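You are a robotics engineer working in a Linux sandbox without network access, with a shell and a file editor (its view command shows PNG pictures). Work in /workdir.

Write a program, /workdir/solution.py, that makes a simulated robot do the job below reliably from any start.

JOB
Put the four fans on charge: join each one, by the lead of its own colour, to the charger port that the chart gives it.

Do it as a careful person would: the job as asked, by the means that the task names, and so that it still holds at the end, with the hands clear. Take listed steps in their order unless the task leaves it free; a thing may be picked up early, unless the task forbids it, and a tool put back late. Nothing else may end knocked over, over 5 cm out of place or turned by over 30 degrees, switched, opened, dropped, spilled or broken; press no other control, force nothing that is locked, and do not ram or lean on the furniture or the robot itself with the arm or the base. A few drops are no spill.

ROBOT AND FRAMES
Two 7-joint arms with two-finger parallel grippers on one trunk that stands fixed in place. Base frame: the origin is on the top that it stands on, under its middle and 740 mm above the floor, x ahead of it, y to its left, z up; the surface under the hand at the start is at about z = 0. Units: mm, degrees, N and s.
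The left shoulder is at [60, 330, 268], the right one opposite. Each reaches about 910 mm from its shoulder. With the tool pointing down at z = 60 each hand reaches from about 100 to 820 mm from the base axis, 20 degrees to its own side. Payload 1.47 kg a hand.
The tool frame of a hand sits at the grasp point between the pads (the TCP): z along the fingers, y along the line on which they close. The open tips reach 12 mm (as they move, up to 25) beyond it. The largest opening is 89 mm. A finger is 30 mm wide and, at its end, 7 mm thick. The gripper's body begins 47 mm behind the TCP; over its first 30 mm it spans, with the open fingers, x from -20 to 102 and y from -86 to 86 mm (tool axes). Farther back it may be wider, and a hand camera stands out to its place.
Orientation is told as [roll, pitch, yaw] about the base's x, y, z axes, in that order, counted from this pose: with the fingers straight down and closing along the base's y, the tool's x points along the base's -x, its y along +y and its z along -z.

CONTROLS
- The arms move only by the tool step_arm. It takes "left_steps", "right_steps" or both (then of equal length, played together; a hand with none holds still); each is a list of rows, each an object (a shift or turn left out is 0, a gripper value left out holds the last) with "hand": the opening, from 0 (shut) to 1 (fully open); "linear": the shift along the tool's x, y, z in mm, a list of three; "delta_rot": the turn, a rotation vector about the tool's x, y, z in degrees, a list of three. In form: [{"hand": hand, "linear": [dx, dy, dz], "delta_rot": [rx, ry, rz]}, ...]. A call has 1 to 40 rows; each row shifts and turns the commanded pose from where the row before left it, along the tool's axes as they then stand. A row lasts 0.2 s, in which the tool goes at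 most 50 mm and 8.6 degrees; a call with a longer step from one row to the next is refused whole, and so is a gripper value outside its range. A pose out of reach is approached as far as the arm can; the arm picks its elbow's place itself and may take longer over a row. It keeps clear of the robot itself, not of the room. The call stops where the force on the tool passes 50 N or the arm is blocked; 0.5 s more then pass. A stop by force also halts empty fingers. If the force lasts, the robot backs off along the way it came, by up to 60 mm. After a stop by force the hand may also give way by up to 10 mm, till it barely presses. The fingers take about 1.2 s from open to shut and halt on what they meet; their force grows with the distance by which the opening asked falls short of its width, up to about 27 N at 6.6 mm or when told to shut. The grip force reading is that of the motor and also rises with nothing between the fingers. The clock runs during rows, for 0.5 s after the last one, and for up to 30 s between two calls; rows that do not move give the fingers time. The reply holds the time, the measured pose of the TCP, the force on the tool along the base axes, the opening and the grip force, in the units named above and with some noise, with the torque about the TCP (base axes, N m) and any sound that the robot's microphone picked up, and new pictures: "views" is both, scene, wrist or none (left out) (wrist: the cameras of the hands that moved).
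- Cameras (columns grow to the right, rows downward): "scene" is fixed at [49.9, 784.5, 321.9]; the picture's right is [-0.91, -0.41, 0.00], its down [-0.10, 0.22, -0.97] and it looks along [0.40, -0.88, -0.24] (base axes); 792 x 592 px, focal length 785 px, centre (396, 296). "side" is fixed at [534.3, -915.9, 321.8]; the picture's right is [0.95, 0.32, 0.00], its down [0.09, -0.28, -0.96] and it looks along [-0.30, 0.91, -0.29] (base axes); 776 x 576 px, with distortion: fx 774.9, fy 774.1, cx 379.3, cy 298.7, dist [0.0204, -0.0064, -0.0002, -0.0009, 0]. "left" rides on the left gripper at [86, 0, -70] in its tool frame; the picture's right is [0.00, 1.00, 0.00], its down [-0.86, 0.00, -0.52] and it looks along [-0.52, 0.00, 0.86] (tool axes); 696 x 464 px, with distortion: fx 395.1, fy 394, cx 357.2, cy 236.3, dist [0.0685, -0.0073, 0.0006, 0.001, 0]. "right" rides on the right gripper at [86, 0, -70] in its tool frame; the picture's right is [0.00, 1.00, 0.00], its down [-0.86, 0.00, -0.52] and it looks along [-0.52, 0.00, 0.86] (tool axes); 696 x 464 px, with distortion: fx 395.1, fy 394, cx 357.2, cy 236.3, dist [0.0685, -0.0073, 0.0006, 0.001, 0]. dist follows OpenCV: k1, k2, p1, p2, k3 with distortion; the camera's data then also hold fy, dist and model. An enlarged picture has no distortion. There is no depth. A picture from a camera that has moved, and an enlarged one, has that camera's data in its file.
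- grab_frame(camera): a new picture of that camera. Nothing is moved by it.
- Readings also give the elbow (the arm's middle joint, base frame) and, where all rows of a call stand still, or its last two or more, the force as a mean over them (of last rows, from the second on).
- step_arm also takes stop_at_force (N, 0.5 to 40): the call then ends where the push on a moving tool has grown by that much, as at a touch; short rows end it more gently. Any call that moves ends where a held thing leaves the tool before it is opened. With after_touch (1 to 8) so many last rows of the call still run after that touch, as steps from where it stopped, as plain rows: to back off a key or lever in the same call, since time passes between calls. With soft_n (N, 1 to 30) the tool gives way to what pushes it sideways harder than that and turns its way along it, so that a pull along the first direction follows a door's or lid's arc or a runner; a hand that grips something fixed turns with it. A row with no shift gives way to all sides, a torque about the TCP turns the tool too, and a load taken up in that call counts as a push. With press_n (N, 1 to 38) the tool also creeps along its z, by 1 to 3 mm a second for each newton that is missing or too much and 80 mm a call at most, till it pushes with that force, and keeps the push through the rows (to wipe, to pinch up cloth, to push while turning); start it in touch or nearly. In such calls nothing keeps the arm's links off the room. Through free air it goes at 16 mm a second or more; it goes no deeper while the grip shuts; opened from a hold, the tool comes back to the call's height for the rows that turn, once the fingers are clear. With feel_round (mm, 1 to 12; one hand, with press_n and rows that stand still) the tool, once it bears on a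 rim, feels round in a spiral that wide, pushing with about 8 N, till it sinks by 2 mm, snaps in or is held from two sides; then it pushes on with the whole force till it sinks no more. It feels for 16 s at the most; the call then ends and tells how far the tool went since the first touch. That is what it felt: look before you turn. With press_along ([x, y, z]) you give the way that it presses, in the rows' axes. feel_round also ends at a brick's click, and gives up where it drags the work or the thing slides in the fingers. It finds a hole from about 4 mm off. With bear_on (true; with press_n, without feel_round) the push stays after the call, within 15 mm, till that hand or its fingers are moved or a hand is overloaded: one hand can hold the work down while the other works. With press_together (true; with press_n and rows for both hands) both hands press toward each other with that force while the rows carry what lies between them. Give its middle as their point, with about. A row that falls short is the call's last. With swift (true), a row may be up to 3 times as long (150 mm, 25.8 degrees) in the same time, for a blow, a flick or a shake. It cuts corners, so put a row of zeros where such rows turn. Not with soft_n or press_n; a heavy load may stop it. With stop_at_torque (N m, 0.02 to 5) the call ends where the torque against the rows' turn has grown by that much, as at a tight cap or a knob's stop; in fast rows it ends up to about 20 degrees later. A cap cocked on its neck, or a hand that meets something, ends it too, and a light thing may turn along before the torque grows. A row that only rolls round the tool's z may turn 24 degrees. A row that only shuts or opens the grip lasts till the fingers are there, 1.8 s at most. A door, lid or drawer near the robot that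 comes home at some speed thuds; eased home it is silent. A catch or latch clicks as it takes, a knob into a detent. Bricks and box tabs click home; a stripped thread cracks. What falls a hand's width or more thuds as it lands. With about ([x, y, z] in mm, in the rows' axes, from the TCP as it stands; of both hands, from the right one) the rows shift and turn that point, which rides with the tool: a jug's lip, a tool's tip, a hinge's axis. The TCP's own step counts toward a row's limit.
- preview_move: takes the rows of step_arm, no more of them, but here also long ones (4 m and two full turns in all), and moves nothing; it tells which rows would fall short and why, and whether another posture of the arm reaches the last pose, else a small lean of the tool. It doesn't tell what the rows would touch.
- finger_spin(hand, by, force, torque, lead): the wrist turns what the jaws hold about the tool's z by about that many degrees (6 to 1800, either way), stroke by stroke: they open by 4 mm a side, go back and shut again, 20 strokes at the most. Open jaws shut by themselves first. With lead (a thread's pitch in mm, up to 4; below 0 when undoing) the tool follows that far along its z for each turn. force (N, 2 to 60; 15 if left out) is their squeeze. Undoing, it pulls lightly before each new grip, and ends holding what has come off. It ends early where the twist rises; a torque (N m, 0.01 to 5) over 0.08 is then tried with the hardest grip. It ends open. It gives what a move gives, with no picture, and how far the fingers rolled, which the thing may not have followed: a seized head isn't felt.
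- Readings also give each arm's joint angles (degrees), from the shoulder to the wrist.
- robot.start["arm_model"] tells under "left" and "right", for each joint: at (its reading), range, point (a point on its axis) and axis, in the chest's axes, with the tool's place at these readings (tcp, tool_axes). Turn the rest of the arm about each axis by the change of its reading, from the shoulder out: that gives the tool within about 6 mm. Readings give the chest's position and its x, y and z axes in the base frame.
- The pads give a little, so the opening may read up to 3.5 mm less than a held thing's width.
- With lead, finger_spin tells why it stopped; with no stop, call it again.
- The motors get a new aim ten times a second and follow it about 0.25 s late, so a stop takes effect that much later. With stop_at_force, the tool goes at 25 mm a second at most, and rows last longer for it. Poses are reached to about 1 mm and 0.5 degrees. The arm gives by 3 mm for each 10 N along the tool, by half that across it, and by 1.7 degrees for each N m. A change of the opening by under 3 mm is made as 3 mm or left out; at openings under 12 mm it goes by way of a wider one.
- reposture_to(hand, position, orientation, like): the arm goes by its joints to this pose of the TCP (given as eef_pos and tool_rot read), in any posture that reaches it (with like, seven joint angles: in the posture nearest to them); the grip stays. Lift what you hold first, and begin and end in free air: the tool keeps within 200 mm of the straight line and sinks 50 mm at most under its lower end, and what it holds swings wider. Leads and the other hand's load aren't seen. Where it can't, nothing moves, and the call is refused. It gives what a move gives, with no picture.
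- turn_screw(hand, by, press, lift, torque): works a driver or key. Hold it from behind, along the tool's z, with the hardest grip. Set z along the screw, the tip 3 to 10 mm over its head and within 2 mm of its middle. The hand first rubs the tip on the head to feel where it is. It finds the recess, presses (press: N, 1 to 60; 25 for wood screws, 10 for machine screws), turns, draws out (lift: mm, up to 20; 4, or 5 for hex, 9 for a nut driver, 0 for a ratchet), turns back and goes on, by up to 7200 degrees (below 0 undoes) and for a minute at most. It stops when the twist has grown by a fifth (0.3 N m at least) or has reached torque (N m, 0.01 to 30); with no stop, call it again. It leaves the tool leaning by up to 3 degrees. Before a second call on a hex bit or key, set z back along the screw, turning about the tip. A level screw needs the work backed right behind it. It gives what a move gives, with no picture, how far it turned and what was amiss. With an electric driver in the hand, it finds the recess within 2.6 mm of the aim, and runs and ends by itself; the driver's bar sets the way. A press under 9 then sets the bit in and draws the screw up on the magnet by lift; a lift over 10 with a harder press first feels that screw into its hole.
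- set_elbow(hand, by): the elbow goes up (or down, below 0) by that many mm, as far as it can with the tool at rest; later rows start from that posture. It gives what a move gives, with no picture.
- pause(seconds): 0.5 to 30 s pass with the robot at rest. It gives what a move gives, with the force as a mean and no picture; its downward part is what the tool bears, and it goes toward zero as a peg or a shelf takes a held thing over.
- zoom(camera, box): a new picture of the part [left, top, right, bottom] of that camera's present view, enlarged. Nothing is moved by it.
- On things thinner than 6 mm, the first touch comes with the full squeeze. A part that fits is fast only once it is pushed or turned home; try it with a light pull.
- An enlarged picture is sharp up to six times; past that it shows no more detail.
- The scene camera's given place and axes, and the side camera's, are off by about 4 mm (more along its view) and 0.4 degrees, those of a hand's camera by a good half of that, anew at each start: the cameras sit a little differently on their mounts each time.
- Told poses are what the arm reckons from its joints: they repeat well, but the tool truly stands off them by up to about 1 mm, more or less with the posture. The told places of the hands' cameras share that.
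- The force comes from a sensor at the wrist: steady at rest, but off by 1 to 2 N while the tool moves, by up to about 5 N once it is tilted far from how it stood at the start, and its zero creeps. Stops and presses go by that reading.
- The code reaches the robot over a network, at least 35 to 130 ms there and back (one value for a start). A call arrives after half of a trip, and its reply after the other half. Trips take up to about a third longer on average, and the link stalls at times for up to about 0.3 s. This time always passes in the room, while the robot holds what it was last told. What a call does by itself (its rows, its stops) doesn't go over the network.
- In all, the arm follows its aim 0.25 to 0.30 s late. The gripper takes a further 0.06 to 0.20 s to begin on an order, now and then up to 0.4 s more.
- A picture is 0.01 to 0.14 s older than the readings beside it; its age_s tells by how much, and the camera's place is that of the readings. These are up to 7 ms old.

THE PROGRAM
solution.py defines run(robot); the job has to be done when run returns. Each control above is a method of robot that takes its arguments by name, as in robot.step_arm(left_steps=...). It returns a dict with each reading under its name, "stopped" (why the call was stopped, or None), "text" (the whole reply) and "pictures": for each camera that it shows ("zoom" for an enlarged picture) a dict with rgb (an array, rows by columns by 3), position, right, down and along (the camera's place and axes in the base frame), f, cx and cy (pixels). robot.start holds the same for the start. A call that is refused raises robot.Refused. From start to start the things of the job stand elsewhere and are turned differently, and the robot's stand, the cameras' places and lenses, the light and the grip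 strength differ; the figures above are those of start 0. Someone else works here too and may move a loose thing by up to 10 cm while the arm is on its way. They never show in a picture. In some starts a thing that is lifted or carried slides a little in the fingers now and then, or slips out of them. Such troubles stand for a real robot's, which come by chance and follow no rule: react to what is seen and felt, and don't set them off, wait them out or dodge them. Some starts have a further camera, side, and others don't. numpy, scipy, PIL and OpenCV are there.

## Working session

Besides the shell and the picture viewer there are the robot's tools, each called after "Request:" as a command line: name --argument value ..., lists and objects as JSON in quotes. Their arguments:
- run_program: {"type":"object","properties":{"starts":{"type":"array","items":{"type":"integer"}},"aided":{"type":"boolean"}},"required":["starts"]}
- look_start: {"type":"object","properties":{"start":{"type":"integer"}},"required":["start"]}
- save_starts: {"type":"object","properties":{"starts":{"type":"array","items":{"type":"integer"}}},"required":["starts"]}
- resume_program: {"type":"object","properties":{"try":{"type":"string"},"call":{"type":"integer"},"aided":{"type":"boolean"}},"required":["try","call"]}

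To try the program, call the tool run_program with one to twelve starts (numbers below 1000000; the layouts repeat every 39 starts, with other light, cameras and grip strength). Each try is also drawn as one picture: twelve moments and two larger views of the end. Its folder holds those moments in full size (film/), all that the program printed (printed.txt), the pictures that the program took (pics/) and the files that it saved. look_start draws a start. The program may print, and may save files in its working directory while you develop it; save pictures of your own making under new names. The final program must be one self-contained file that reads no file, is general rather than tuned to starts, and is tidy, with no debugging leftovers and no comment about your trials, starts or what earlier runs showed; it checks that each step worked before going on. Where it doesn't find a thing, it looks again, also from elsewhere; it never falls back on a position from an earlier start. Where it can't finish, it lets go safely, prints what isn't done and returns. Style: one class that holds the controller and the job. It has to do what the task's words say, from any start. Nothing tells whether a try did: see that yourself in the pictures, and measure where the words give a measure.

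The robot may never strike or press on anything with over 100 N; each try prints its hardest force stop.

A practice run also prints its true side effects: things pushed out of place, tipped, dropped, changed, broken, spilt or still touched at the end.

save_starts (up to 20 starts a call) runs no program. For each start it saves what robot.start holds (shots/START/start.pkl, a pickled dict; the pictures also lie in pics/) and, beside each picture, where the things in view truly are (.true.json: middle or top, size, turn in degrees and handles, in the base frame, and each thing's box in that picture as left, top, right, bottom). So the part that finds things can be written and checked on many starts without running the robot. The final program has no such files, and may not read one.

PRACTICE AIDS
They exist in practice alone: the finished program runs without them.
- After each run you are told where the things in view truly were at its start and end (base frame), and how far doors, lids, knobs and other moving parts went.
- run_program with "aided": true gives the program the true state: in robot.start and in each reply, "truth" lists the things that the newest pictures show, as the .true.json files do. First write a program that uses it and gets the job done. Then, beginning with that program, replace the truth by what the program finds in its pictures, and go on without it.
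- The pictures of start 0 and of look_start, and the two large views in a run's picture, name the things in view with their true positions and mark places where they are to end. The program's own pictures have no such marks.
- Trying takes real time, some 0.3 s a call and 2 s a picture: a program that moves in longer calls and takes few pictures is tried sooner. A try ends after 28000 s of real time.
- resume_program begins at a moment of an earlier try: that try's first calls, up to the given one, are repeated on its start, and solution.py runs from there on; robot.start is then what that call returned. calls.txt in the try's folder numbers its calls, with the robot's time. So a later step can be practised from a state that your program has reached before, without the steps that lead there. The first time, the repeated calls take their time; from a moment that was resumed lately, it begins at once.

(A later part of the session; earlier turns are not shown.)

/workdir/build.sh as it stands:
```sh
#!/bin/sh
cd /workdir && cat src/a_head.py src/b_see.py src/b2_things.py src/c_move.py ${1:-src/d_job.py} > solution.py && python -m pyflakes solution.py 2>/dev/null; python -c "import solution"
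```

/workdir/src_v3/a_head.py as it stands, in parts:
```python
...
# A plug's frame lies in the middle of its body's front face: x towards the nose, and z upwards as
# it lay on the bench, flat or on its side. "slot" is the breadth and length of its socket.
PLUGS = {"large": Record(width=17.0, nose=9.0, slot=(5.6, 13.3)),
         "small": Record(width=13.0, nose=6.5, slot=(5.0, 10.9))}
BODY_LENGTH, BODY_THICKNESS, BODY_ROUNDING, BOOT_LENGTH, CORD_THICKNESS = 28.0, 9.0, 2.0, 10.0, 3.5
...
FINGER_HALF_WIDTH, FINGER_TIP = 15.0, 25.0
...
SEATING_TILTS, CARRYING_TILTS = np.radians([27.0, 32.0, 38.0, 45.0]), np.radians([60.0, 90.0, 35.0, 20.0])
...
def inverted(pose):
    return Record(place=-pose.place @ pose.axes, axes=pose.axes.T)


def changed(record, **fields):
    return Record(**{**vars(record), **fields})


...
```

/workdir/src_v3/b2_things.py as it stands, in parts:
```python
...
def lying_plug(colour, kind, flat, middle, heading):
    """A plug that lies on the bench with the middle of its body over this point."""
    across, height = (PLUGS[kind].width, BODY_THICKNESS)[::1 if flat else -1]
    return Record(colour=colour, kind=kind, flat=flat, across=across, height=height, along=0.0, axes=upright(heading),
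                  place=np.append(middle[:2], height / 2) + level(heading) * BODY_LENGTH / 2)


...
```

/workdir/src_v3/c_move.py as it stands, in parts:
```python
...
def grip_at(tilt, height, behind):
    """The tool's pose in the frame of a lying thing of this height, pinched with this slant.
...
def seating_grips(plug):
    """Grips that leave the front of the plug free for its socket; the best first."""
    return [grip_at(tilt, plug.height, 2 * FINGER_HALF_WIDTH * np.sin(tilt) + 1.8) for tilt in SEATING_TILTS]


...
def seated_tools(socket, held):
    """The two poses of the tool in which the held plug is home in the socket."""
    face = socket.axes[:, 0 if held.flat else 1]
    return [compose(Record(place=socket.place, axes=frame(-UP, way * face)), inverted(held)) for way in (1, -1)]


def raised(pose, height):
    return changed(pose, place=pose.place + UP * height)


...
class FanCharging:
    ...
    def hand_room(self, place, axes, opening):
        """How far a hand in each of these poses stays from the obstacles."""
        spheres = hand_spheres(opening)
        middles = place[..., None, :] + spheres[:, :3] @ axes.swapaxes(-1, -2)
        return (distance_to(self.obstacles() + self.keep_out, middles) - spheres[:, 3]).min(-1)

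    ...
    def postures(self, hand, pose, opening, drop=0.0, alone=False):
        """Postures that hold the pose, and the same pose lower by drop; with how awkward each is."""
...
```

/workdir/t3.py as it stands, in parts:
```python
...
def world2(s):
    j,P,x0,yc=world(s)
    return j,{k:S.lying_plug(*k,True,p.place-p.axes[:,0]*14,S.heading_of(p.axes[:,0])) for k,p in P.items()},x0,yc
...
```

```bash
cd /workdir && cat src/b_see.py; cat src/b2_things.py
```

```text
# ---------------------------------------------------------------------------------------------
# Pictures

def as_view(picture):
    """A picture with its camera, as the robot tells it."""
    axes = frame(picture["right"], picture["along"])
    return Record(rgb=picture["rgb"].astype(np.float32) / 255, axes=axes,
                  place=np.array(picture["position"], float),
                  focal=np.array([picture["f"], picture.get("fy", picture["f"])]),
                  centre=np.array([picture["cx"], picture["cy"]]),
                  dist=np.array(picture.get("dist", np.zeros(5)), float))


def project(view, points):
    local = (points - view.place) @ view.axes
    depth = np.maximum(local[..., 2], 1.0)
    x, y = np.clip(local[..., 0] / depth, -1.8, 1.8), np.clip(local[..., 1] / depth, -1.8, 1.8)
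    k1, k2, p1, p2, k3 = view.dist
    square = x * x + y * y
    gain = 1 + square * (k1 + square * (k2 + square * k3))
    bent = np.stack([x * gain + 2 * p1 * x * y + p2 * (square + 2 * x * x),
                     y * gain + p1 * (square + 2 * y * y) + 2 * p2 * x * y], -1)
    return bent * view.focal + view.centre


def in_picture(view, pixels, border=0.0):
    size = np.array(view.rgb.shape[1::-1]) - 1
    return ((pixels >= border) & (pixels <= size - border)).all(-1)


def pixel_size(view, point):
    """How many mm a pixel covers at the point."""
    return max((point - view.place) @ view.axes[:, 2], 1.0) / view.focal[0]


def sample(image, pixels):
    """The image's values at a grid of pixels; zero outside."""
    pixels = pixels.astype(np.float32)
    return cv2.remap(image, pixels[..., 0], pixels[..., 1], cv2.INTER_LINEAR)


def grid(half, step):
    """The x of a grid's columns and the y of its rows, each as a grid."""
    return np.meshgrid(*(np.arange(-round(h / step), round(h / step) + 1) * step for h in half))


def rectify(view, middle, axes, half, step):
    """The view laid flat on a plane, and its points: columns run along the axes' x, rows along y."""
    xs, ys = grid(half, step)
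    points = middle + xs[..., None] * axes[:, 0] + ys[..., None] * axes[:, 1]
    blur = max(0.5 * step / pixel_size(view, middle), 0.6)
    return sample(cv2.GaussianBlur(view.rgb, (0, 0), blur), project(view, points)), points


def at_height(view, point, height):
    """Where the line of sight through the point has this height."""
    return view.place + (point - view.place) * (height - view.place[2]) / (point[..., 2:] - view.place[2])


def white_balance(images):
    """The gains that make the bright, nearly grey parts of the images grey."""
    pixels = np.concatenate([image.reshape(-1, 3) for image in images])
    top = pixels.max(1)
    grey = pixels[(top > 0.4) & (top < 0.97) & (pixels.min(1) > 0.8 * top)]
    return np.median(grey[:, 1:2] / grey, axis=0) if len(grey) > 500 else np.ones(3, np.float32)


def tint(rgb, colour):
    """How far each pixel leans to the colour; it is linear, so blurred edges keep their place."""
    return rgb @ np.float32(COLOURS[colour].weights)


def colour_mask(rgb, colour):
    hue, saturation, value = cv2.split(cv2.cvtColor(rgb, cv2.COLOR_RGB2HSV))
    low, high = COLOURS[colour].hue
    return ((hue - low) % 360 < high - low) & (saturation > COLOURS[colour].saturation) & (value > 0.15)


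def white_mask(rgb):
    top = rgb.max(-1)
    grey = (rgb.min(-1) > 0.8 * top) & (top > 0.25)
    return grey & (top > 0.6 * np.percentile(top[grey], 90)) if grey.any() else grey


def disc(radius):
    size = 2 * int(round(radius)) + 1
    return cv2.getStructuringElement(cv2.MORPH_ELLIPSE, (size, size))


def match_shape(mask, points, covers, reach, margin, headings):
    """The best place and heading of a flat shape on a rectified mask, and a score of at most 1.

    covers(x, y) tells the shape's footprint, which lies within the reach; around it, a band as
    wide as the margin has to be bare.
    """
    step = np.linalg.norm(points[0, 1] - points[0, 0])
    xs, ys = grid((reach + margin,) * 2, step)
    best = Record(score=-np.inf)
    for heading in headings:
        cos, sin = np.cos(heading), np.sin(heading)
        inside = covers(xs * cos + ys * sin, ys * cos - xs * sin)
        band = cv2.dilate(inside.astype(np.uint8), disc(margin / step)).astype(bool) & ~inside
        weights = (inside / inside.sum() - band / band.sum()).astype(np.float32)
        scores = cv2.filter2D(mask.astype(np.float32), -1, weights, borderType=cv2.BORDER_CONSTANT)
        at = np.unravel_index(scores.argmax(), scores.shape)
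        if scores[at] > best.score:
            best = Record(score=float(scores[at]), place=points[at], heading=heading)
    return best


def edge_offsets(signal, pixels, normals, reach):
    """How far along its normal from each pixel the signal falls most steeply, and how steeply."""
    steps = np.arange(-np.ceil(reach) - 2, np.ceil(reach) + 2.1, 0.5)
    profiles = sample(signal, pixels[:, None] + steps[:, None] * normals[:, None])
    fall = -gaussian_filter1d(profiles, 2.0, axis=1, order=1, mode="nearest")
    at = fall[:, 4:-4].argmax(1) + 4
    before, peak, after = (fall[np.arange(len(at)), at + i] for i in (-1, 0, 1))
    bend = np.minimum(before - 2 * peak + after, -1e-9)
    return steps[at] + 0.5 * np.clip(0.5 * (before - after) / bend, -0.5, 0.5), peak


def fit_outline(view, signal, outline, place, axes, spread, reaches):
    """Moves a rigid model until its outline lies where the signal falls, and tells its new pose.

    outline(eye) gives points of the outline as seen from the eye, each with a second point just
    beside it that has the model to its right; all in the model's frame. spread is how far the
    model may be off (three shifts, three turns) and the reaches (mm) narrow the search in turn.
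    "support" is the share of the outline that has found an edge.
    """
    def pixels_of(local, change):
        return project(view, place + (change[:3] + local @ turn(change[3:]).T) @ axes.T)

    signal = cv2.GaussianBlur(signal, (0, 0), 0.7)
    spread, change = np.array(spread, float), np.zeros(6)
    for reach in reaches:
        local, beside = outline(((view.place - place) @ axes - change[:3]) @ turn(change[3:]))
        size = pixel_size(view, place + local.mean(0) @ axes.T)
        pixels = pixels_of(local, change)
        normals = unit(pixels_of(beside, change) - pixels) @ [[0, -1], [1, 0]]
        offsets, strength = edge_offsets(signal, pixels, normals, max(reach / size, 1.5))
        seen = in_picture(view, pixels, 3) & (strength > max(0.2 * np.percentile(strength, 75), 0.002))
        targets, slack = pixels + offsets[:, None] * normals, max(reach / size / 4, 0.4)

        def errors(scaled):
            misses = ((pixels_of(local, scaled * spread) - targets) * normals).sum(1) / slack
            return np.concatenate([seen * np.sign(misses) * np.sqrt(np.log1p(misses ** 2)), scaled])

        solved = least_squares(errors, change / spread, method="lm")
        change = solved.x * spread
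    support = (seen & (np.abs(solved.fun[:-6]) < 1.2)).mean()
    return Record(place=place + axes @ change[:3], axes=axes @ turn(change[3:]), support=support)


def along_segments(starts, ends, spacing):
    """Points along the segments, and for each a point a little farther on."""
    points, beside = [], []
    for start, end in zip(starts, ends):
        count = max(int(np.linalg.norm(end - start) / spacing), 1)
        points.append(start + (np.arange(count)[:, None] + 0.5) / count * (end - start))
        beside.append(points[-1] + 0.2 * unit(end - start))
    return np.vstack(points), np.vstack(beside)


# ---------------------------------------------------------------------------------------------
# Finding the things

def fitted_lens(lens):
    """The hand's camera where it truly sits, told by the open fingers in its picture; or None."""
    edges = (np.concatenate([FINGER_EDGES, FINGER_EDGES[:, ::-1] * [1, -1, 1]]) - lens.place) @ lens.axes
    outline = along_segments(edges[:, 0], edges[:, 1], 1.0)
    fit = fit_outline(lens, -np.minimum(lens.rgb.max(-1), 0.5), lambda eye: outline, lens.place, lens.axes,
                      [2, 2, 4, 0.0015, 0.0015, 0.002], [7, 3, 1, 0.5])
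    back = lens.axes @ fit.axes.T
    if fit.support < 0.75:
        return None
    return changed(lens, place=lens.place + back @ (lens.place - fit.place), axes=back @ lens.axes)


def slot_shade(rgb, socket):
    """What a slot lacks: colour on a fan, light on the charger."""
    return rgb.mean(-1) if socket.kind == "large" else np.maximum(tint(rgb, socket.colour), 0)


def fit_slot(view, slot):
    """The slot's exact pose from its outline, of which a lead may hide a part."""
    corners = np.array([(1, 1, 0), (1, -1, 0), (-1, -1, 0), (-1, 1, 0)]) * np.append(PLUGS[slot.kind].slot, 0) / 2
    outline = along_segments(corners, np.roll(corners, -1, 0), 0.4)
    fit = fit_outline(view, -slot_shade(view.rgb, slot), lambda eye: outline, slot.place, slot.axes,
                      [1.5, 1.5, 1e-3, 1e-4, 1e-4, 0.02], [1.8, 1.0, 0.6])
    return changed(slot, **vars(fit))


def find_slot(view, socket, reach):
    """The socket's slot within the reach of where it is expected, or None."""
    half = np.array(PLUGS[socket.kind].slot) / 2
    step = float(np.clip(pixel_size(view, socket.place) / 2, 0.15, 0.3))
    flat, points = rectify(view, socket.place, socket.axes, half + reach + 3, step)
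    shade = slot_shade(flat, socket)
    shade = shade / max(np.percentile(shade, 60), 0.03)

    def mean_over(size, shift=(0, 0)):
        blurred = cv2.blur(shade, tuple(2 * int(length / 2 / step) + 1 for length in size))
        return np.roll(blurred, (int(round(shift[1] / step)), int(round(shift[0] / step))), (0, 1))

    sides = [mean_over((1.5, 2 * half[1] - 2), (sign * (half[0] + 1.3), 0)) for sign in (1, -1)]
    sides += [mean_over((2 * half[0] - 1, 1.5), (0, sign * (half[1] + 1.3))) for sign in (1, -1)]
    contrast = np.sort(sides, 0)[:3].mean(0) - mean_over(2 * half)
    contrast[np.linalg.norm(points - socket.place, axis=-1) > reach] = 0
    fits = []
    while contrast.max() > 0.08 and len(fits) < 4 and not any(fit.support > 0.85 for fit in fits):
        place = points[np.unravel_index(contrast.argmax(), contrast.shape)]
        fits.append(fit_slot(view, changed(socket, place=place)))
        fits[-1].contrast = contrast.max()  # DEBUG
        contrast[np.linalg.norm(points - place, axis=-1) < 3] = 0
    return max((fit for fit in fits if fit.support > 0.5), key=lambda fit: fit.support, default=None)


def meeting_point(sights, expected):
    """The point nearest to the lines of sight to a slot, at about the height where it is expected."""
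    weights = [(np.eye(3) - np.outer(sight.ray, sight.ray)) * sight.support ** 4 for sight in sights]
    weights.append(0.04 * np.outer(UP, UP))
    places = [sight.place for sight in sights] + [expected]
    return np.linalg.solve(sum(weights), sum(weight @ place for weight, place in zip(weights, places)))


def fan_covers(x, y):
    """A fan's footprint about its socket."""
    return (((x > -HANDLE_LENGTH) & (x < FAN_HEAD_OFFSET) & (np.abs(y) < HANDLE_HALF_WIDTH))
            | (np.hypot(x - FAN_HEAD_OFFSET, y) < FAN_HEAD_RADIUS))


def seen_middle(view, height):
    """The point of this height in the middle of the view."""
    return at_height(view, view.place + view.axes[:, 2], height)


def find_fan(view, colour):
    """The socket of the fan of this colour, or None."""
    flat, points = rectify(view, seen_middle(view, FAN_TOP), np.eye(3), (360, 360), 3.0)
    reach = FAN_HEAD_OFFSET + FAN_HEAD_RADIUS
    rough = match_shape(colour_mask(flat, colour), points, fan_covers, reach, 15, np.radians(np.arange(0, 360, 10)))
    flat, points = rectify(view, rough.place, np.eye(3), (135, 135), 1.2)
    fan = match_shape(colour_mask(flat, colour), points, fan_covers, reach, 8,
                      rough.heading + np.radians(np.arange(-7, 8)))
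    if fan.score < 0.7:
        return None
    socket = Record(kind="small", colour=colour, place=fan.place, axes=upright(fan.heading))
    slot = find_slot(view, socket, 11)
    return slot if slot and slot.support > 0.7 else socket


def find_ports(view):
    """The charger's sockets in the order of their numbers, or None.

    They are numbered from left to right as seen from the wider side of the row.
    """
    def covers(x, y):
        return (np.abs(x) < CHARGER_HALF[0]) & (np.abs(y) < CHARGER_HALF[1])

    flat, points = rectify(view, seen_middle(view, CHARGER_TOP), np.eye(3), (360, 360), 3.0)
    box = match_shape(white_mask(flat), points, covers, np.hypot(*CHARGER_HALF), 18, np.radians(np.arange(0, 180, 4)))
    along = ((PORT_COUNT - 1) / 2 - np.arange(PORT_COUNT)) * PORT_PITCH
    for heading in (box.heading, box.heading + np.pi):
        axes = upright(heading)
        slots = [find_slot(view, Record(kind="large", place=box.place + axes @ [PORT_OFFSET, y, 0], axes=axes), 11)
                 for y in along]
        places = np.array([slot.place if slot else box.place for slot in slots])
        good = np.array([slot is not None for slot in slots])
        while good.sum() >= PORT_COUNT - 2:
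            slope, middle = np.polyfit(along[good], places[good], 1)
            row = middle + along[:, None] * slope
            misses = np.linalg.norm(places - row, axis=1) * good
            if misses.max() < 1.0 and abs(np.linalg.norm(slope) - 1) < 0.03:
                axes = upright(heading_of(slope) - np.pi / 2)
                return [Record(kind="large", place=place, axes=axes) for place in row]
            good[misses.argmax()] = False
    return None


def chart_axes(heading):
    """The axes of a chart that leans back towards the heading: x to the right, y down its face."""
    up = level(heading) * np.sin(CHART_LEAN) + UP * np.cos(CHART_LEAN)
    right = np.cross(level(heading), UP)
    return np.stack([right, -up, np.cross(up, right)], 1)


def read_digit(ink):
    """The digit that the mask is most like, and how well they agree."""
    def blurred(mask):
        return cv2.GaussianBlur(cv2.resize(np.float32(mask), (18, 30), interpolation=cv2.INTER_AREA), (0, 0), 1.2).ravel()

    likeness = {digit: np.corrcoef(blurred(ink), blurred([[c == "#" for c in row] for row in rows.split()]))[0, 1]
                for digit, rows in DIGITS.items()}
    digit = max(likeness, key=likeness.get)
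    return digit, likeness[digit]


def last_glyph(view, middle, axes):
    """The mask of the last large glyph in a row of the chart and its height over the row's middle."""
    step = 0.6
    grey = rectify(view, middle + axes[:, 0] * 125, axes, (78, 26), step)[0].mean(-1)
    ink = grey < (np.percentile(grey, 8) + np.percentile(grey, 80)) / 2
    _, labels, stats, _ = cv2.connectedComponentsWithStats(ink.astype(np.uint8))
    glyphs = [(left, top, wide, tall, label) for label, (left, top, wide, tall, _) in enumerate(stats)
              if label and abs(tall * step - DIGIT_HEIGHT) < 5 and wide * step > 7 and 0 < top < len(ink) - tall]
    if len(glyphs) < 2 or max(glyphs)[2] * step > 0.8 * DIGIT_HEIGHT or max(glyphs)[0] * step < 95:
        return None
    left, top, wide, tall, label = max(glyphs)
    return labels[top:top + tall, left:left + wide] == label, (len(ink) / 2 - top - tall / 2) * step


def read_chart(view, foot, heading):
    """The chart near this foot and heading: its true ones and each colour's port; or None."""
    def icon_covers(x, y):
        return (np.hypot(x, y) < 20) | ((x > 0) & (x < 63) & (np.abs(y) < 8))

    axes = chart_axes(heading)
    for _ in range(3):
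        flat, points = rectify(view, foot - axes[:, 1] * CHART_LENGTH / 2, axes, (380, 260), 1.5)
        icons = {colour: match_shape(colour_mask(flat, colour), points, icon_covers, 65, 6, [0]) for colour in COLOURS}
        rows = dict(zip(sorted(icons, key=lambda colour: icons[colour].place[2]), CHART_ROWS))
        feet = np.array([at_height(view, icons[colour].place, row * np.cos(CHART_LEAN)) + axes[:, 1] * row
                         for colour, row in rows.items()])
        corner = np.median(feet, 0)
        foot = corner + axes[:, 0] * ICON_OFFSET
    if min(icon.score for icon in icons.values()) < 0.5 or np.abs(feet - corner).max() > 25:
        return None
    middle = corner - axes[:, 1] * np.mean(CHART_ROWS)
    readings = []
    for heading in heading + np.radians(np.arange(-24, 25, 1.5)):
        axes = chart_axes(heading)
        foot = middle + axes @ [ICON_OFFSET, np.mean(CHART_ROWS), 0]
        glyphs = [last_glyph(view, foot - axes[:, 1] * row, axes) for row in rows.values()]
        if None not in glyphs:
            ports, likeness = zip(*(read_digit(ink) for ink, _ in glyphs))
            if min(likeness) > 0.6 and len(set(ports)) == len(ports):
                readings.append(Record(foot=foot, heading=heading, ports=dict(zip(rows, ports)),
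                                       misfit=np.abs([rise for _, rise in glyphs]).sum()))
    return min(readings, key=lambda reading: reading.misfit, default=None)


def lying_plug(colour, kind, flat, middle, heading):
    """A plug that lies on the bench with the middle of its body over this point."""
    across, height = (PLUGS[kind].width, BODY_THICKNESS)[::1 if flat else -1]
    return Record(colour=colour, kind=kind, flat=flat, across=across, height=height, along=0.0, axes=upright(heading),
                  place=np.append(middle[:2], height / 2) + level(heading) * BODY_LENGTH / 2)


def body_middle(plug):
    return plug.place - plug.axes[:, 0] * BODY_LENGTH / 2


def fit_plug(view, guess, spread, reaches):
    """The plug's pose from the outline of its body, less the part behind its boot."""
    half = np.array([BODY_LENGTH, guess.across, guess.height]) / 2 - BODY_ROUNDING
    middle = np.array([-BODY_LENGTH / 2, 0, 0])
    corners = middle + half * (2 * np.array(list(np.ndindex(2, 2, 2))) - 1)
    around = np.array([(0, np.cos(a), np.sin(a)) for a in np.radians(np.arange(0, 360, 15))])

    def outline(eye):
        rims = np.vstack([corner + BODY_ROUNDING * around @ frame(corner - eye, [1, 0.01, 0.02]).T for corner in corners])
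        sight = frame(middle - eye, [1, 0.01, 0.02])
        flat = (rims - eye) @ sight
        hull = rims[ConvexHull(flat[:, 1:] / flat[:, :1]).vertices]
        points, beside = along_segments(hull, np.roll(hull, -1, 0), 0.8)
        clear = (points[:, 0] > BODY_ROUNDING - BODY_LENGTH) | (np.abs(points @ sight[:, 1]) > 4.3)
        return points[clear], beside[clear]

    fit = fit_outline(view, tint(view.rgb, guess.colour), outline, guess.place, guess.axes, spread, reaches)
    return changed(guess, **vars(fit))


def fit_lying(view, guess):
    """The pose of a plug that lies on the bench, from a guess that is a few mm off at most."""
    return fit_plug(view, guess, [3, 3, 0.1, 0.005, 0.005, 0.1], [3.5, 1.8, 1.0])


def fit_askew(view, guess):
    """A plug that its lead may have rolled or propped up, in the pose that the fingers will roll it to."""
    fit = max((fit_plug(view, changed(guess, axes=guess.axes @ turn([roll, 0, 0])), [3, 3, 2, 0.3, 0.1, 0.1], [3.5, 1.8, 1.0])
               for roll in (0.0, -0.6, 0.6)), key=lambda fit: fit.support)
    middle, axes = body_middle(fit), frame(fit.axes[:, 0], UP)
    flat = guess.flat == (abs(fit.axes[2, 2]) > abs(fit.axes[2, 1]))
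    plug = lying_plug(guess.colour, guess.kind, flat, at_height(view, middle, guess.height / 2), heading_of(axes[:, 0]))
    if abs(axes[2, 0]) > 0.06 or middle[2] > plug.height / 2 + 2:
        plug = changed(plug, place=fit.place - UP * 0.4, axes=axes)
    return changed(plug, support=fit.support)


def plug_covers(x, y):
    """The footprint of a plug of middling width with its boot, about the middle of its body."""
    behind = -BODY_LENGTH / 2 - x
    return (((np.abs(x) < BODY_LENGTH / 2) & (np.abs(y) < 7.0))
            | ((behind >= 0) & (behind < BOOT_LENGTH + 6) & (np.abs(y) < 3.3 - behind / 10)))


def lead_mask(flat, colour):
    """Where a lead is in a view rectified to mm; glare leaves only the rim of a plug coloured."""
    mask = colour_mask(flat, colour).astype(np.uint8)
    washed_out = cv2.morphologyEx(mask, cv2.MORPH_CLOSE, disc(10)) & (flat.min(-1) > 0.55)
    return cv2.morphologyEx(mask | washed_out, cv2.MORPH_CLOSE, disc(1))


def plug_shapes(view, colour, middle, half):
    """The places and headings of the patches of this colour that are shaped like a plug."""
    flat, points = rectify(view, np.append(middle[:2], BODY_THICKNESS * 0.75), np.eye(3), half, 1.0)
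    mask = lead_mask(flat, colour)
    thick = cv2.morphologyEx(mask, cv2.MORPH_OPEN, disc(3))
    _, labels, stats, centres = cv2.connectedComponentsWithStats(thick)
    for label, (column, row) in enumerate(centres.astype(int)):
        if not label or stats[label, cv2.CC_STAT_AREA] > 1500:
            continue
        near = np.s_[max(row - 60, 0):row + 61, max(column - 60, 0):column + 61]
        left = labels[near] == label
        while left.sum() > 90:
            own = mask[near] & cv2.dilate(left.astype(np.uint8), disc(18))
            shape = match_shape(own, points[near], plug_covers, 30, 4, np.radians(np.arange(0, 360, 8)))
            x, y, _ = np.moveaxis((points[near] - shape.place) @ upright(shape.heading), -1, 0)
            body = (np.abs(x + 4) < 22) & (np.abs(y) < 11)
            if shape.score < 0.35 or not (left & body).any():
                break
            yield shape
            left &= ~body
            mask[near][body] = 0


def find_plugs(view, colour, kinds, middle, half):
    """The plugs of this colour and these kinds on the bench, within the half sizes of the middle.

    On their sides the kinds look alike, and the first of them is assumed.
    """
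    found = []
    for shape in plug_shapes(view, colour, middle, half):
        size = pixel_size(view, shape.place)
        guesses = [(kind, True) for kind in kinds] + [(kinds[0], False)]
        fits = [fit_lying(view, lying_plug(colour, kind, flat, shape.place, shape.heading)) for kind, flat in guesses]
        best = max(fits, key=lambda fit: fit.support + 0.1 * fit.flat)
        best.all = np.array([f.support for f in fits])  # DEBUG
        ends = project(view, best.place - np.outer([0, BODY_LENGTH], best.axes[:, 0]))
        if best.support > 0.55 and in_picture(view, ends, 6 / size).all():
            found.append(best)
    return found


def other_lead_points(view, colour):
    """Points of the bench that are hidden from the camera by leads of the other colours."""
    flat, points = rectify(view, seen_middle(view, CORD_THICKNESS), np.eye(3), (380, 400), 1.5)
    return points[np.any([colour_mask(flat, other) for other in COLOURS if other != colour], 0)]


def lead_points(views, colour, middle, fan):
    """Points in space that have the lead's colour in all the views, the fan of that colour aside."""
    def off_the_fan(view, points):
        x, y, _ = np.moveaxis((at_height(view, points, FAN_TOP - 12) - fan.place) @ fan.axes, -1, 0)
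        return ~np.any([fan_covers(x + dx, y + dy) for dx in (-14, 0, 14) for dy in (-14, 0, 14)], 0)

    masks = []
    for view in views:
        flat, points = rectify(view, np.append(middle[:2], 0), np.eye(3), (330, 330), 1.0)
        masks.append(np.float32(lead_mask(flat, colour) & off_the_fan(view, points)))
    lines = at_height(views[0], points[masks[0] > 0], np.arange(0.0, 130, 1.5)[:, None, None])
    if not lines.size:
        return np.empty((0, 3))
    agreement = np.ones(lines.shape[:2])
    for view, mask in zip(views[1:], masks[1:]):
        agreement *= sample(cv2.GaussianBlur(mask, (0, 0), 1.5), (at_height(view, lines, 0) - points[0, 0])[..., :2])
    best = agreement.argmax(0)
    return lines[best, np.arange(len(best))][agreement.max(0) > 0.2]


def cord_pieces(points, end):
    """Level pieces of a lead, as things to pinch, each with its distance from the end along the lead."""
    _, kept = np.unique(np.floor(points / 2.5), axis=0, return_index=True)
    points = points[kept]
    tree = cKDTree(points)
    along = dijkstra(tree.sparse_distance_matrix(tree, 11.0).tocsr(), indices=tree.query(end)[1])
    along = np.minimum(along, 100 + 2 * np.linalg.norm(points - end, axis=1))
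    pieces = []
    for index in np.argsort(along):
        near = np.array(tree.query_ball_point(points[index], 15.0))
        middle = points[near].mean(0)
        if len(near) < 10 or any(np.linalg.norm(middle - body_middle(piece)) < 14 for piece in pieces):
            continue
        _, spread, (way, _, _) = np.linalg.svd(points[near] - middle, full_matrices=False)
        if spread[0] > 1.5 * spread[1] and abs(way[2]) < 0.5:
            heading = heading_of(way * -np.sign((points[near] - middle) @ way @ (along[near] - along[index]) + 1e-9))
            pieces.append(Record(place=middle + level(heading) * BODY_LENGTH / 2, axes=upright(heading),
                                 flat=True, across=CORD_THICKNESS, height=CORD_THICKNESS, along=along[index]))
    return pieces
```

```bash
cd /workdir && cat p7.py; ls; ls tries 2>/dev/null | tail -12; cat m22.py; cat t3.py
```

```text
import sys,re,glob,numpy as np,cv2
from m15 import nums
ims=[np.full((520,620,3),255,np.uint8) for _ in range(2)]; rows=[]
P=lambda d,f:(int(60+d*50),int(500-f*12))
for im in ims:
    for d in range(0,11,2): cv2.line(im,P(d,0),P(d,40),(210,210,210)); cv2.putText(im,str(d),P(d,-1.3),0,.4,(0,0,0))
    for f in range(0,41,10): cv2.line(im,P(-1,f),P(11,f),(210,210,210)); cv2.putText(im,str(f),P(-1,f),0,.4,(0,0,0))
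for d in sorted(glob.glob(f'runs/{sys.argv[1]}_*')):
    for l in open(d+'/log.txt'):
        l=l.replace('np.float64','').replace('np.float32','')
        if l.startswith('=='): key=''.join(x[0] for x in re.findall(r"'(\w+)'",l)); tilts=[]
        if l.startswith('   plan'): grip=nums(l)[0]
        if l.startswith('   tight'): tilts.append(nums(l)[-1])
        if l.startswith('   push '): F=[]
        if l.startswith('      feed'):
            v=nums(l)
            if v[0]>0: F.append(v[1:7])
        if l.startswith('   pushed'):
            F=np.array(F); ok='True' in l
            if F[:,5].max()>10.5:
                im=ims[int(key[1]=='l')]; z0=np.interp(2,np.maximum.accumulate(F[:,5]),F[:,2])
                cv2.polylines(im,[np.array([P(z0-a,b) for a,b in F[:,[2,5]]])],False,(0,160,0) if ok else (0,0,255),1,cv2.LINE_AA)
                if not ok or F[:,5].max()>17: cv2.putText(im,f"{d.split('start')[1]}{key}",P(z0-F[-1,2],F[-1,5]),0,.4,(0,0,0))
                if tilts and tilts[-1]<50: rows.append((grip,90-tilts[0],tilts[-1],ok,F[:,5].max(),np.abs(F[:,3:5]).max())); tilts.append(99)
cv2.imwrite('v/o.png',np.hstack(ims))
r=np.array(rows)
for g in np.unique(r[:,0]): m=r[:,0]==g; print(g,m.sum(),'pick',r[m,1].astype(int).tolist(),'sock',r[m,2].astype(int).tolist())
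print(np.array([x for x in rows if not x[3] or x[4]>17]).round(1))
build.sh
cl.py
dv.py
e1.py
e2.py
e3.py
exp.sh
exp1.py
fake.py
fx.py
keep.pkl
kin.py
lg.sh
lib.py
lv.py
m1.py
m10.py
m11.py
m12.py
m13.py
m14.py
m15.py
m16.py
m17.py
m18.py
m19.py
m2.py
m20.py
m21.py
m22.py
m23.py
m3.py
m4.py
m5.py
m6.py
m7.py
m8.py
m9.py
ms.py
p1.py
p2.py
p3.py
p4.py
p5.py
p6.py
p7.py
p8.py
pics
pk.py
ps.py
runs
sh.py
sheet.py
shots
solution.py
src
src_v1
src_v2
src_v3
start0
t1.py
t2.py
t3.py
tl.py
v
from t3 import *
import sys
for s in map(int,sys.argv[1:]):
    j,P,x0,yc=world2(s); print('start',s,x0,yc)
    for c in ('teal','yellow','pink','blue'):
        for kind in ('small','large'):
            key=c,kind; o=f'  {c[0]}{kind[0]}'
            for flat in (True,False):
                p=S.lying_plug(c,kind,flat,np.zeros(3),0); o+=' |'
                for g in S.seating_grips(p):
                    held=S.changed(p,**vars(S.inverted(g))); w=[]
                    for tool in S.seated_tools(j.sockets[key],held):
                        cs=[j.postures(h,S.raised(tool,S.SOCKET_HOVER),held.across+9,S.SOCKET_HOVER,True)[1] for h in S.HANDS]
                        w.append(''.join('-' if not len(x) else str(min(int(x.min()),9)) for x in cs))
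                    o+=' '+'/'.join(w)
            print(o,flush=True); j.seated.add(key)
from m14 import *
S.log=lambda *a:None
def world2(s):
    j,P,x0,yc=world(s)
    return j,{k:S.lying_plug(*k,True,p.place-p.axes[:,0]*14,S.heading_of(p.axes[:,0])) for k,p in P.items()},x0,yc
if __name__=='__main__':
  for s in (0,2,21):
    j,P,x0,yc=world2(s); j.other_leads=np.array([[400.,0,0]])
    for key in [('teal','large'),('yellow','large'),('pink','large'),('blue','large'),('pink','small'),('blue','small'),('teal','small'),('yellow','small')]:
        if key in P:
            t=time.time(); pl=next(j.pick_plans(P[key],j.sockets[key]),None); o=f'{s} {key} {P[key].place[:2].round()} {pl and (pl[0],round(np.degrees(pl[1].tilt)))} {time.time()-t:.1f}'
            if not pl:
                t=time.time(); pl=next(j.pick_plans(P[key],None),None); o+=f' carry {pl and (pl[0],round(np.degrees(pl[1].tilt)))} {time.time()-t:.1f}'
                if pl:
                    j.held=S.changed(P[key],key=key,hand=pl[0],**vars(S.inverted(pl[1]))); j.state=dict(j.state); j.state[pl[0]+'_eef_pos']=list(P[key].place+[0,0,80])
                    for sp in S.islice(j.free_spots(),4): o+=f'\n      {sp.place.round()} {np.degrees(S.heading_of(sp.axes[:,0])):.0f} {any(j.pick_plans(sp,j.sockets[key]))} {time.time()-t:.1f}'
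                    j.held=None
            print(o,flush=True)
        j.seated.add(key)
```

```bash
cd /workdir && ls runs | tail -12; python p7.py 016; cat m14.py | head -40; cat lg.sh; grep -B1 -A40 "'pink', 'small'" runs/016_start23/log.txt | grep "feed\|push" | head -60
```

```text
015_start6
015_start8
016_start0
016_start1
016_start11
016_start16
016_start2
016_start21
016_start23
016_start3
016_start6
016_start8
27.0 43 pick [0, 0, 0, 0, 0, 0, -2, 0, 0, -1, 0, 0, 0, 0, 0, 0, 0, 0, 0, 0, 0, 0, 0, 0, 0, 0, 0, 0, 0, 0, 0, 0, 0, 6, 0, 0, 0, 0, 0, 0, 0, 0, 0] sock [1, 1, 1, 1, 3, 1, 2, 1, 1, 2, 2, 0, 1, 1, 1, 1, 1, 0, 1, 0, 1, 1, 4, 0, 1, 0, 0, 1, 1, 1, 1, 0, 0, 1, 1, 0, 0, 1, 1, 0, 1, 1, 0]
32.0 5 pick [0, 0, 0, 0, 0] sock [1, 4, 1, 0, 0]
38.0 8 pick [0, 0, 0, 0, 0, 0, 0, 0] sock [0, 0, 0, 0, 1, 0, 0, 0]
45.0 12 pick [0, 0, 0, 0, 0, 0, 0, 0, 6, 0, 0, 0] sock [0, 0, 0, 1, 1, 1, 1, 1, 6, 6, 4, 2]
[[27.   0.   1.   0.  11.2  2.8]
 [27.   0.   1.   0.  31.5  5.5]
 [27.   0.   1.   1.  33.6  6.5]
 [27.   0.   4.   0.  33.5  5.8]
 [45.   0.   1.   0.  32.6  3.7]
 [45.   6.   6.   0.  39.   5. ]
 [27.   0.   1.   1.  20.4  3.7]
 [27.   0.   1.   1.  24.8  3.9]
 [27.   0.   0.   0.  33.4  3.4]]
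from dv import *
import time,os
def world(s):
    j=S.FanCharging(Fake(s)); T=truth(s)
    k,f=[(k,T[f'{c} hand fan']['centre']) for k,c in enumerate(S.COLOURS) if f'{c} hand fan' in T][0]; x0,yc=f[0]-10,f[1]-159+106*k
    R=S.Record
    fans={c:R(kind='small',colour=c,place=np.array([x0,yc+159-106*k,42.2]),axes=np.eye(3)) for k,c in enumerate(S.COLOURS)}
    ports=[R(kind='large',place=np.array([x0-160,yc+90-36*k,30.]),axes=np.eye(3)) for k in range(6)]
    for c,n in zip(S.COLOURS,(2,1,6,4)): j.sockets[c,'small']=fans[c]; j.sockets[c,'large']=S.changed(ports[n-1],colour=c)
    j.furniture=S.furniture_solids(fans.values(),ports,R(foot=np.array([x0+131,yc,0.]),heading=0.))
    P={}
    for c in S.COLOURS:
        for kind in S.PLUGS:
            t=T.get(f'{kind} {c} plug')
            if t:
                ax=S.upright(np.radians(t['yaw']-90)); P[c,kind]=R(kind=kind,colour=c,flat=True,axes=ax,place=np.array(t['centre'][:2]+[4.5])+ax[:,0]*15)
    return j,P,x0,yc
if __name__=='__main__':
  S.log=lambda *a:None
  for s in range(29):
    j,P,x0,yc=world(s); o=''; t=time.time()
    for key in [('teal','large'),('yellow','large'),('pink','large'),('blue','large'),('pink','small'),('blue','small'),('teal','small'),('yellow','small')]:
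        if key in P:
            pl=next(j.pick_plans(P[key],j.sockets[key]),None)
            if pl:
                ways=''
                for w in (1,-1):
                    g=S.raised(S.compose(S.seated_in(j.sockets[key],w),S.grip_at(pl[1])),95); q,c=j.postures(pl[0],g,17,95,True); ways+=f'{c.min():.1f}/' if len(q) else '-/'
                o+=f' {pl[0][0]}{np.degrees(pl[1]):.0f} {ways}'
            else: o+=f' NONE{key}{P[key].place[:2].round()}'
        j.seated.add(key)
    print(s,x0,yc,o,round(time.time()-t),flush=True)
#!/bin/sh
# usage: lg.sh run_start [extra-grep-v]
grep -v "^      pic\|^      at\|^mount\|^survey\|^chart\|   seen\|   plan\|stopped in row .* the force on the tool changed${2:+\|$2}" runs/$1/log.txt | sed 's/np.float64//g;s/np.float32//g;s/array//g;s/  */ /g' | cut -c1-190 | uniq
   push 0.55 [-0.63 -0.43 11.89]
      feed 2.0 [-0.83 -0.43  9.79] [-0.2 -0.3  0. ] 
      feed 2.0 [-0.93 -0.43  8.29] [ 0.1  0.  -0.2] 
      feed 1.0 [-0.63 -0.53  7.09] [ 0.   0.  -0.1] 
      feed 1.0 [-0.73 -0.33  6.29] [ 0.3 -0.1  0.2] 
      feed 1.0 [-0.63 -0.53  5.79] [ 0.  -0.4  1.4] 
      feed 1.0 [-0.53 -0.63  5.19] [-0.4  0.   2.7] 
      feed 1.0 [-0.53 -0.53  4.29] [-0.6  0.   4.1] 
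      feed 1.0 [-0.53 -0.63  4.09] [-1.1  0.2  5.7] 
      feed 1.0 [-0.63 -0.63  3.99] [-2.3  0.6  8.7] 
      feed 2.0 [-0.83 -0.43  3.09] [-0.1  0.  10.2] 
      feed 2.0 [-0.83 -0.53  2.19] [-2.   2.  12.7] 
```

View /workdir/v/o.png

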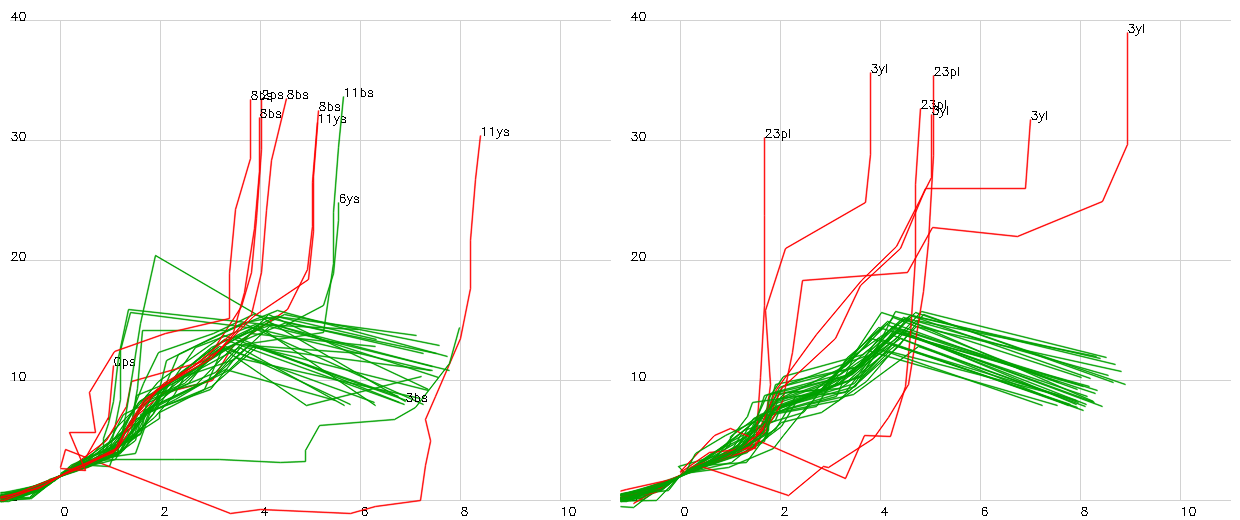

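```bash
cd /workdir && python - <<'E'
import re
p='src/a_head.py'; s=open(p).read()
s=s.replace('''# it lay on the bench, flat or on its side. "slot" is the breadth and length of its socket.
PLUGS = {"large": Record(width=17.0, nose=9.0, slot=(5.6, 13.3)),
         "small": Record(width=13.0, nose=6.5, slot=(5.0, 10.9))}''','''# it lay on the bench, flat or on its side. "slot" is the breadth and length of its socket, and
# "free" is how much of the body the fingers leave free behind its front face.
PLUGS = {"large": Record(width=17.0, nose=9.0, slot=(5.6, 13.3), free=2.8),
         "small": Record(width=13.0, nose=6.5, slot=(5.0, 10.9), free=3.5)}''')
open(p,'w').write(s)
p='src/c_move.py'; s=open(p).read()
s=s.replace('''    return [grip_at(tilt, plug.height, 2 * FINGER_HALF_WIDTH * np.sin(tilt) + 1.8) for tilt in SEATING_TILTS]''','''    return [grip_at(tilt, plug.height, 2 * FINGER_HALF_WIDTH * np.sin(tilt) + PLUGS[plug.kind].free)
            for tilt in SEATING_TILTS]''')
open(p,'w').write(s)
E
cat > m22.py <<'E'
from t3 import *
import sys
ALL=sys.argv[1]=='all'
for s in map(int,sys.argv[2:]):
    j,P,x0,yc=world2(s); print('start',s,x0,yc)
    for c in ('teal','yellow','pink','blue'):
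        for kind in ('small','large'):
            key=c,kind; o=f'  {c[0]}{kind[0]}'
            if ALL: j.seated=set(j.sockets)-{key}
            for flat in (True,False):
                p=S.lying_plug(c,kind,flat,np.zeros(3),0); o+=' |'
                for g in S.seating_grips(p):
                    held=S.changed(p,**vars(S.inverted(g))); w=[]
                    for tool in S.seated_tools(j.sockets[key],held):
                        cs=[j.postures(h,S.raised(tool,S.SOCKET_HOVER),held.across+9,S.SOCKET_HOVER,True)[1] for h in S.HANDS]
                        r=min(j.hand_room(tool.place,tool.axes,held.across+d) for d in (0,9))
                        w.append(''.join('-' if not len(x) else str(min(int(x.min()),9)) for x in cs)+('!' if r<0.5 and any(len(x) for x in cs) else ' '))
                    o+=' '+'/'.join(w)
            print(o,flush=True); j.seated.add(key)
E
./build.sh; (python m22.py seq 0 16 21 5 > v/a.txt &  python m22.py all 0 16 21 5 > v/b.txt; wait); cat v/a.txt; echo ALL; cat v/b.txt
```

```text
start 0 432.0 -50.0
  ts | 00!/00  00!/00  00 /00  -- /00  | 00 /00  00 /00  00 /00  00 /00 
  tl | 00 /00  00 /00  00 /00  00!/00  | 10 /00  10 /00  10 /00  20 /00 
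  ys | 00!/00  00!/00  00 /00  -- /00  | 00 /00  00 /00  00 /-0  00 /-0 
  yl | 00 /0-  00 /0-  00 /0-  00!/0-  | 00 /0-  00 /0-  00 /0-  00 /-- 
  ps | 00!/00  00!/00  0- /00  -- /00  | 00 /00  0- /00  0- /00  0- /00 
  pl | -- /00  -- /00  -- /00  -- /00  | 00!/--  00!/--  10!/--  10!/-- 
  bs | -0!/00  -0!/01  -0 /01  -- /02  | 00 /-0  00 /-0  00 /-0  00 /-0 
  bl | 00 /00  00 /01  00 /01  -- /01  | 00 /01  00 /02  00 /02  00 /0- 
start 16 282.0 -50.0
  ts | 00!/00  00!/00  00 /00  -- /00  | 00 /00  00 /00  00 /00  10 /00 
  tl | 00 /--  00 /--  00 /--  00!/--  | -0 /--  -0 /--  -- /--  -- /-- 
  ys | 00!/02  00!/02  00 /02  -- /02  | 00 /02  00 /02  00 /03  00 /0- 
  yl | 00 /0-  00 /0-  00 /04  00!/-2  | 20 /--  10 /--  -0 /--  -- /-- 
  ps | 00!/20  00!/20  00 /30  -- /-0  | 20 /00  20 /00  30 /00  -0 /00 
  pl | -- /--  -- /--  -- /--  -- /--  | -- /--  -0!/--  -0!/--  -0!/-- 
  bs | 00!/0-  00!/0-  00 /--  -- /--  | 00 /--  00 /--  00 /--  00 /-2 
  bl | 00 /--  00 /--  00 /--  -- /--  | -- /0-  -- /--  -- /--  -- /-- 
start 21 332.0 50.0
  ts | 00!/10  00!/10  00 /10  -- /20  | 00 /00  00 /00  00 /00  10 /00 
  tl | 00 /-0  00 /-0  00 /-0  00!/-0  | -- /00  -- /00  -- /00  -- /00 
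  ys | 00!/00  00!/00  00 /00  -- /00  | 00 /00  00 /00  00 /00  00 /00 
  yl | 00 /--  00 /--  00 /--  00!/--  | 00 /0-  10 /0-  10 /0-  20 /0- 
  ps | 00!/-0  00!/-0  00 /-0  -- /--  | 1- /00  1- /00  0- /00  0- /00 
  pl | -- /30  -- /30  -- /30  -- /2-  | -0!/--  -- /--  -- /--  -- /-- 
  bs | 00!/01  00!/01  00 /01  -- /02  | 00 /00  00 /00  00 /00  00 /01 
  bl | 00 /--  00 /--  00 /--  -- /--  | -0 /01  -0 /01  -0 /02  -0 /03 
start 5 382.0 -100.0
  ts | 00!/00  00!/00  00 /00  -- /00  | 00 /00  00 /00  00 /00  00 /00 
  tl | 00 /--  00 /--  00 /--  00!/--  | 10 /01  10 /02  10 /02  20 /0- 
  ys | 00!/01  00!/01  00 /02  -- /02  | 00 /00  00 /-0  00 /-0  00 /-0 
  yl | 00 /0-  00 /0-! 00 /0-  00!/0-  | 00 /0-  00 /0-  00 /--  00 /-- 
  ps | 00!/00  00!/00  00 /00  -- /00  | 00 /00  00 /00  00 /00  00 /00 
  pl | -- /--  -- /--  -- /--  -- /--  | 00!/--  00!/--  10!/--  10!/-- 
  bs | -0!/0-  -0!/0-  -0 /0-  -- /--  | 00 /-0  00 /-0  00 /-0  00 /-0 
  bl | 00 /0-  00 /0-  00 /0-  -- /0-  | 00 /0-  00 /0-  00 /0-  00 /0- 
ALL
start 0 432.0 -50.0
  ts | 00!/00  00!/00  00 /--  -- /--  | 00 /00  00 /00  00 /00  00 /00 
  tl | 00 /00  00 /00  00 /00  00!/00  | 10 /00! 10 /00! 10 /00! 20 /00!
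  ys | 00!/00  00!/00  00 /00  -- /00  | 00 /00  00 /00  00 /-0  00 /-0 
  yl | 00 /0-  00 /0-  00 /0-  00!/0-  | -- /0-  -- /0-  -- /0-  -- /-- 
  ps | 00!/00  00!/00  0- /00  -- /00  | 00 /00  0- /00  0- /00  0- /00 
  pl | -- /00  -- /00  -- /00  -- /00  | 00!/--  00!/--  10!/--  10!/-- 
  bs | -0!/00  -0!/01  -0 /01  -- /02  | 00 /-0  00 /-0  00 /-0  00 /-0 
  bl | 00 /00  00 /01  00 /01  -- /01  | 00 /01  00 /02  00 /02  00 /0- 
start 16 282.0 -50.0
  ts | 00!/00  00!/00  00 /--  -- /--  | 00 /00  00 /00  00 /00  10 /00 
  tl | 00 /--  00 /--  00 /--  00!/--  | -0 /--  -0 /--  -- /--  -- /-- 
  ys | 00!/02  00!/02  00 /02  -- /03  | 00 /02  00 /02  00 /02  00 /0- 
  yl | 00 /0-  00 /0-  00 /0-  00!/-2  | -- /--  -- /--  -- /--  -- /-- 
  ps | 00!/20  00!/20  00 /30  -- /-0  | 20 /00  20 /01  30 /00  -0 /00 
  pl | -- /--  -- /--  -- /--  -- /--  | -- /--  -0!/--  -0!/--  -0!/-- 
  bs | 00!/0-  00!/0-  00 /--  -- /--  | 00 /--  00 /--  00 /--  00 /-2 
  bl | 00 /--  00 /--  00 /--  -- /--  | -- /0-  -- /--  -- /--  -- /-- 
start 21 332.0 50.0
  ts | 00!/10  00!/10  00 /--  -- /--  | 00 /00  00 /00  00 /00  10 /00 
  tl | 00 /-0  00 /-0  00 /-0  00!/-0  | -- /00! -- /00! -- /00! -- /00!
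  ys | 00!/00  00!/00  00 /00  -- /00  | 00 /00  10 /00  00 /00  00 /00 
  yl | 00 /--  00 /--  00 /--  00!/--  | -- /0-  -- /0-  -- /0-  -- /0- 
  ps | 00!/-0  00!/-0  00 /-0  -- /--  | 1- /00  1- /00  0- /00  0- /00 
  pl | -- /30  -- /30  -- /20  -- /2-  | -0!/--  -- /--  -- /--  -- /-- 
  bs | 00!/01  00!/01  00 /01  -- /02  | 00 /00  00 /00  10 /00  00 /01 
  bl | 00 /--  00 /--  00 /--  -- /--  | -0 /01  -0 /01  -0 /02  -0 /03 
start 5 382.0 -100.0
  ts | 00!/00  00!/00  00 /--  -- /--  | 00 /00  00 /00  00 /00  00 /00 
  tl | 00 /--  00 /--  00 /--  00!/--  | 10 /01! 10 /02! 10 /02! 20 /0-!
  ys | 00!/01  00!/01  00 /02  -- /02  | 00 /00  00 /-0  00 /-0  00 /-0 
  yl | 00 /0-  00 /0-! 00 /0-  00!/0-  | -- /0-  -- /0-  -- /--  -- /-- 
  ps | 00!/00  00!/00  00 /00  -- /00  | 00 /00  00 /00  00 /00  00 /00 
  pl | -- /--  -- /--  -- /--  -- /--  | 00!/--  00!/--  00!/--  10!/-- 
  bs | -0!/0-  -0!/0-  -0 /0-  -- /--  | 00 /-0  00 /-0  00 /-0  00 /-0 
  bl | 00 /0-  00 /0-  00 /0-  -- /0-  | 00 /0-  00 /0-  00 /0-  00 /0- 
```

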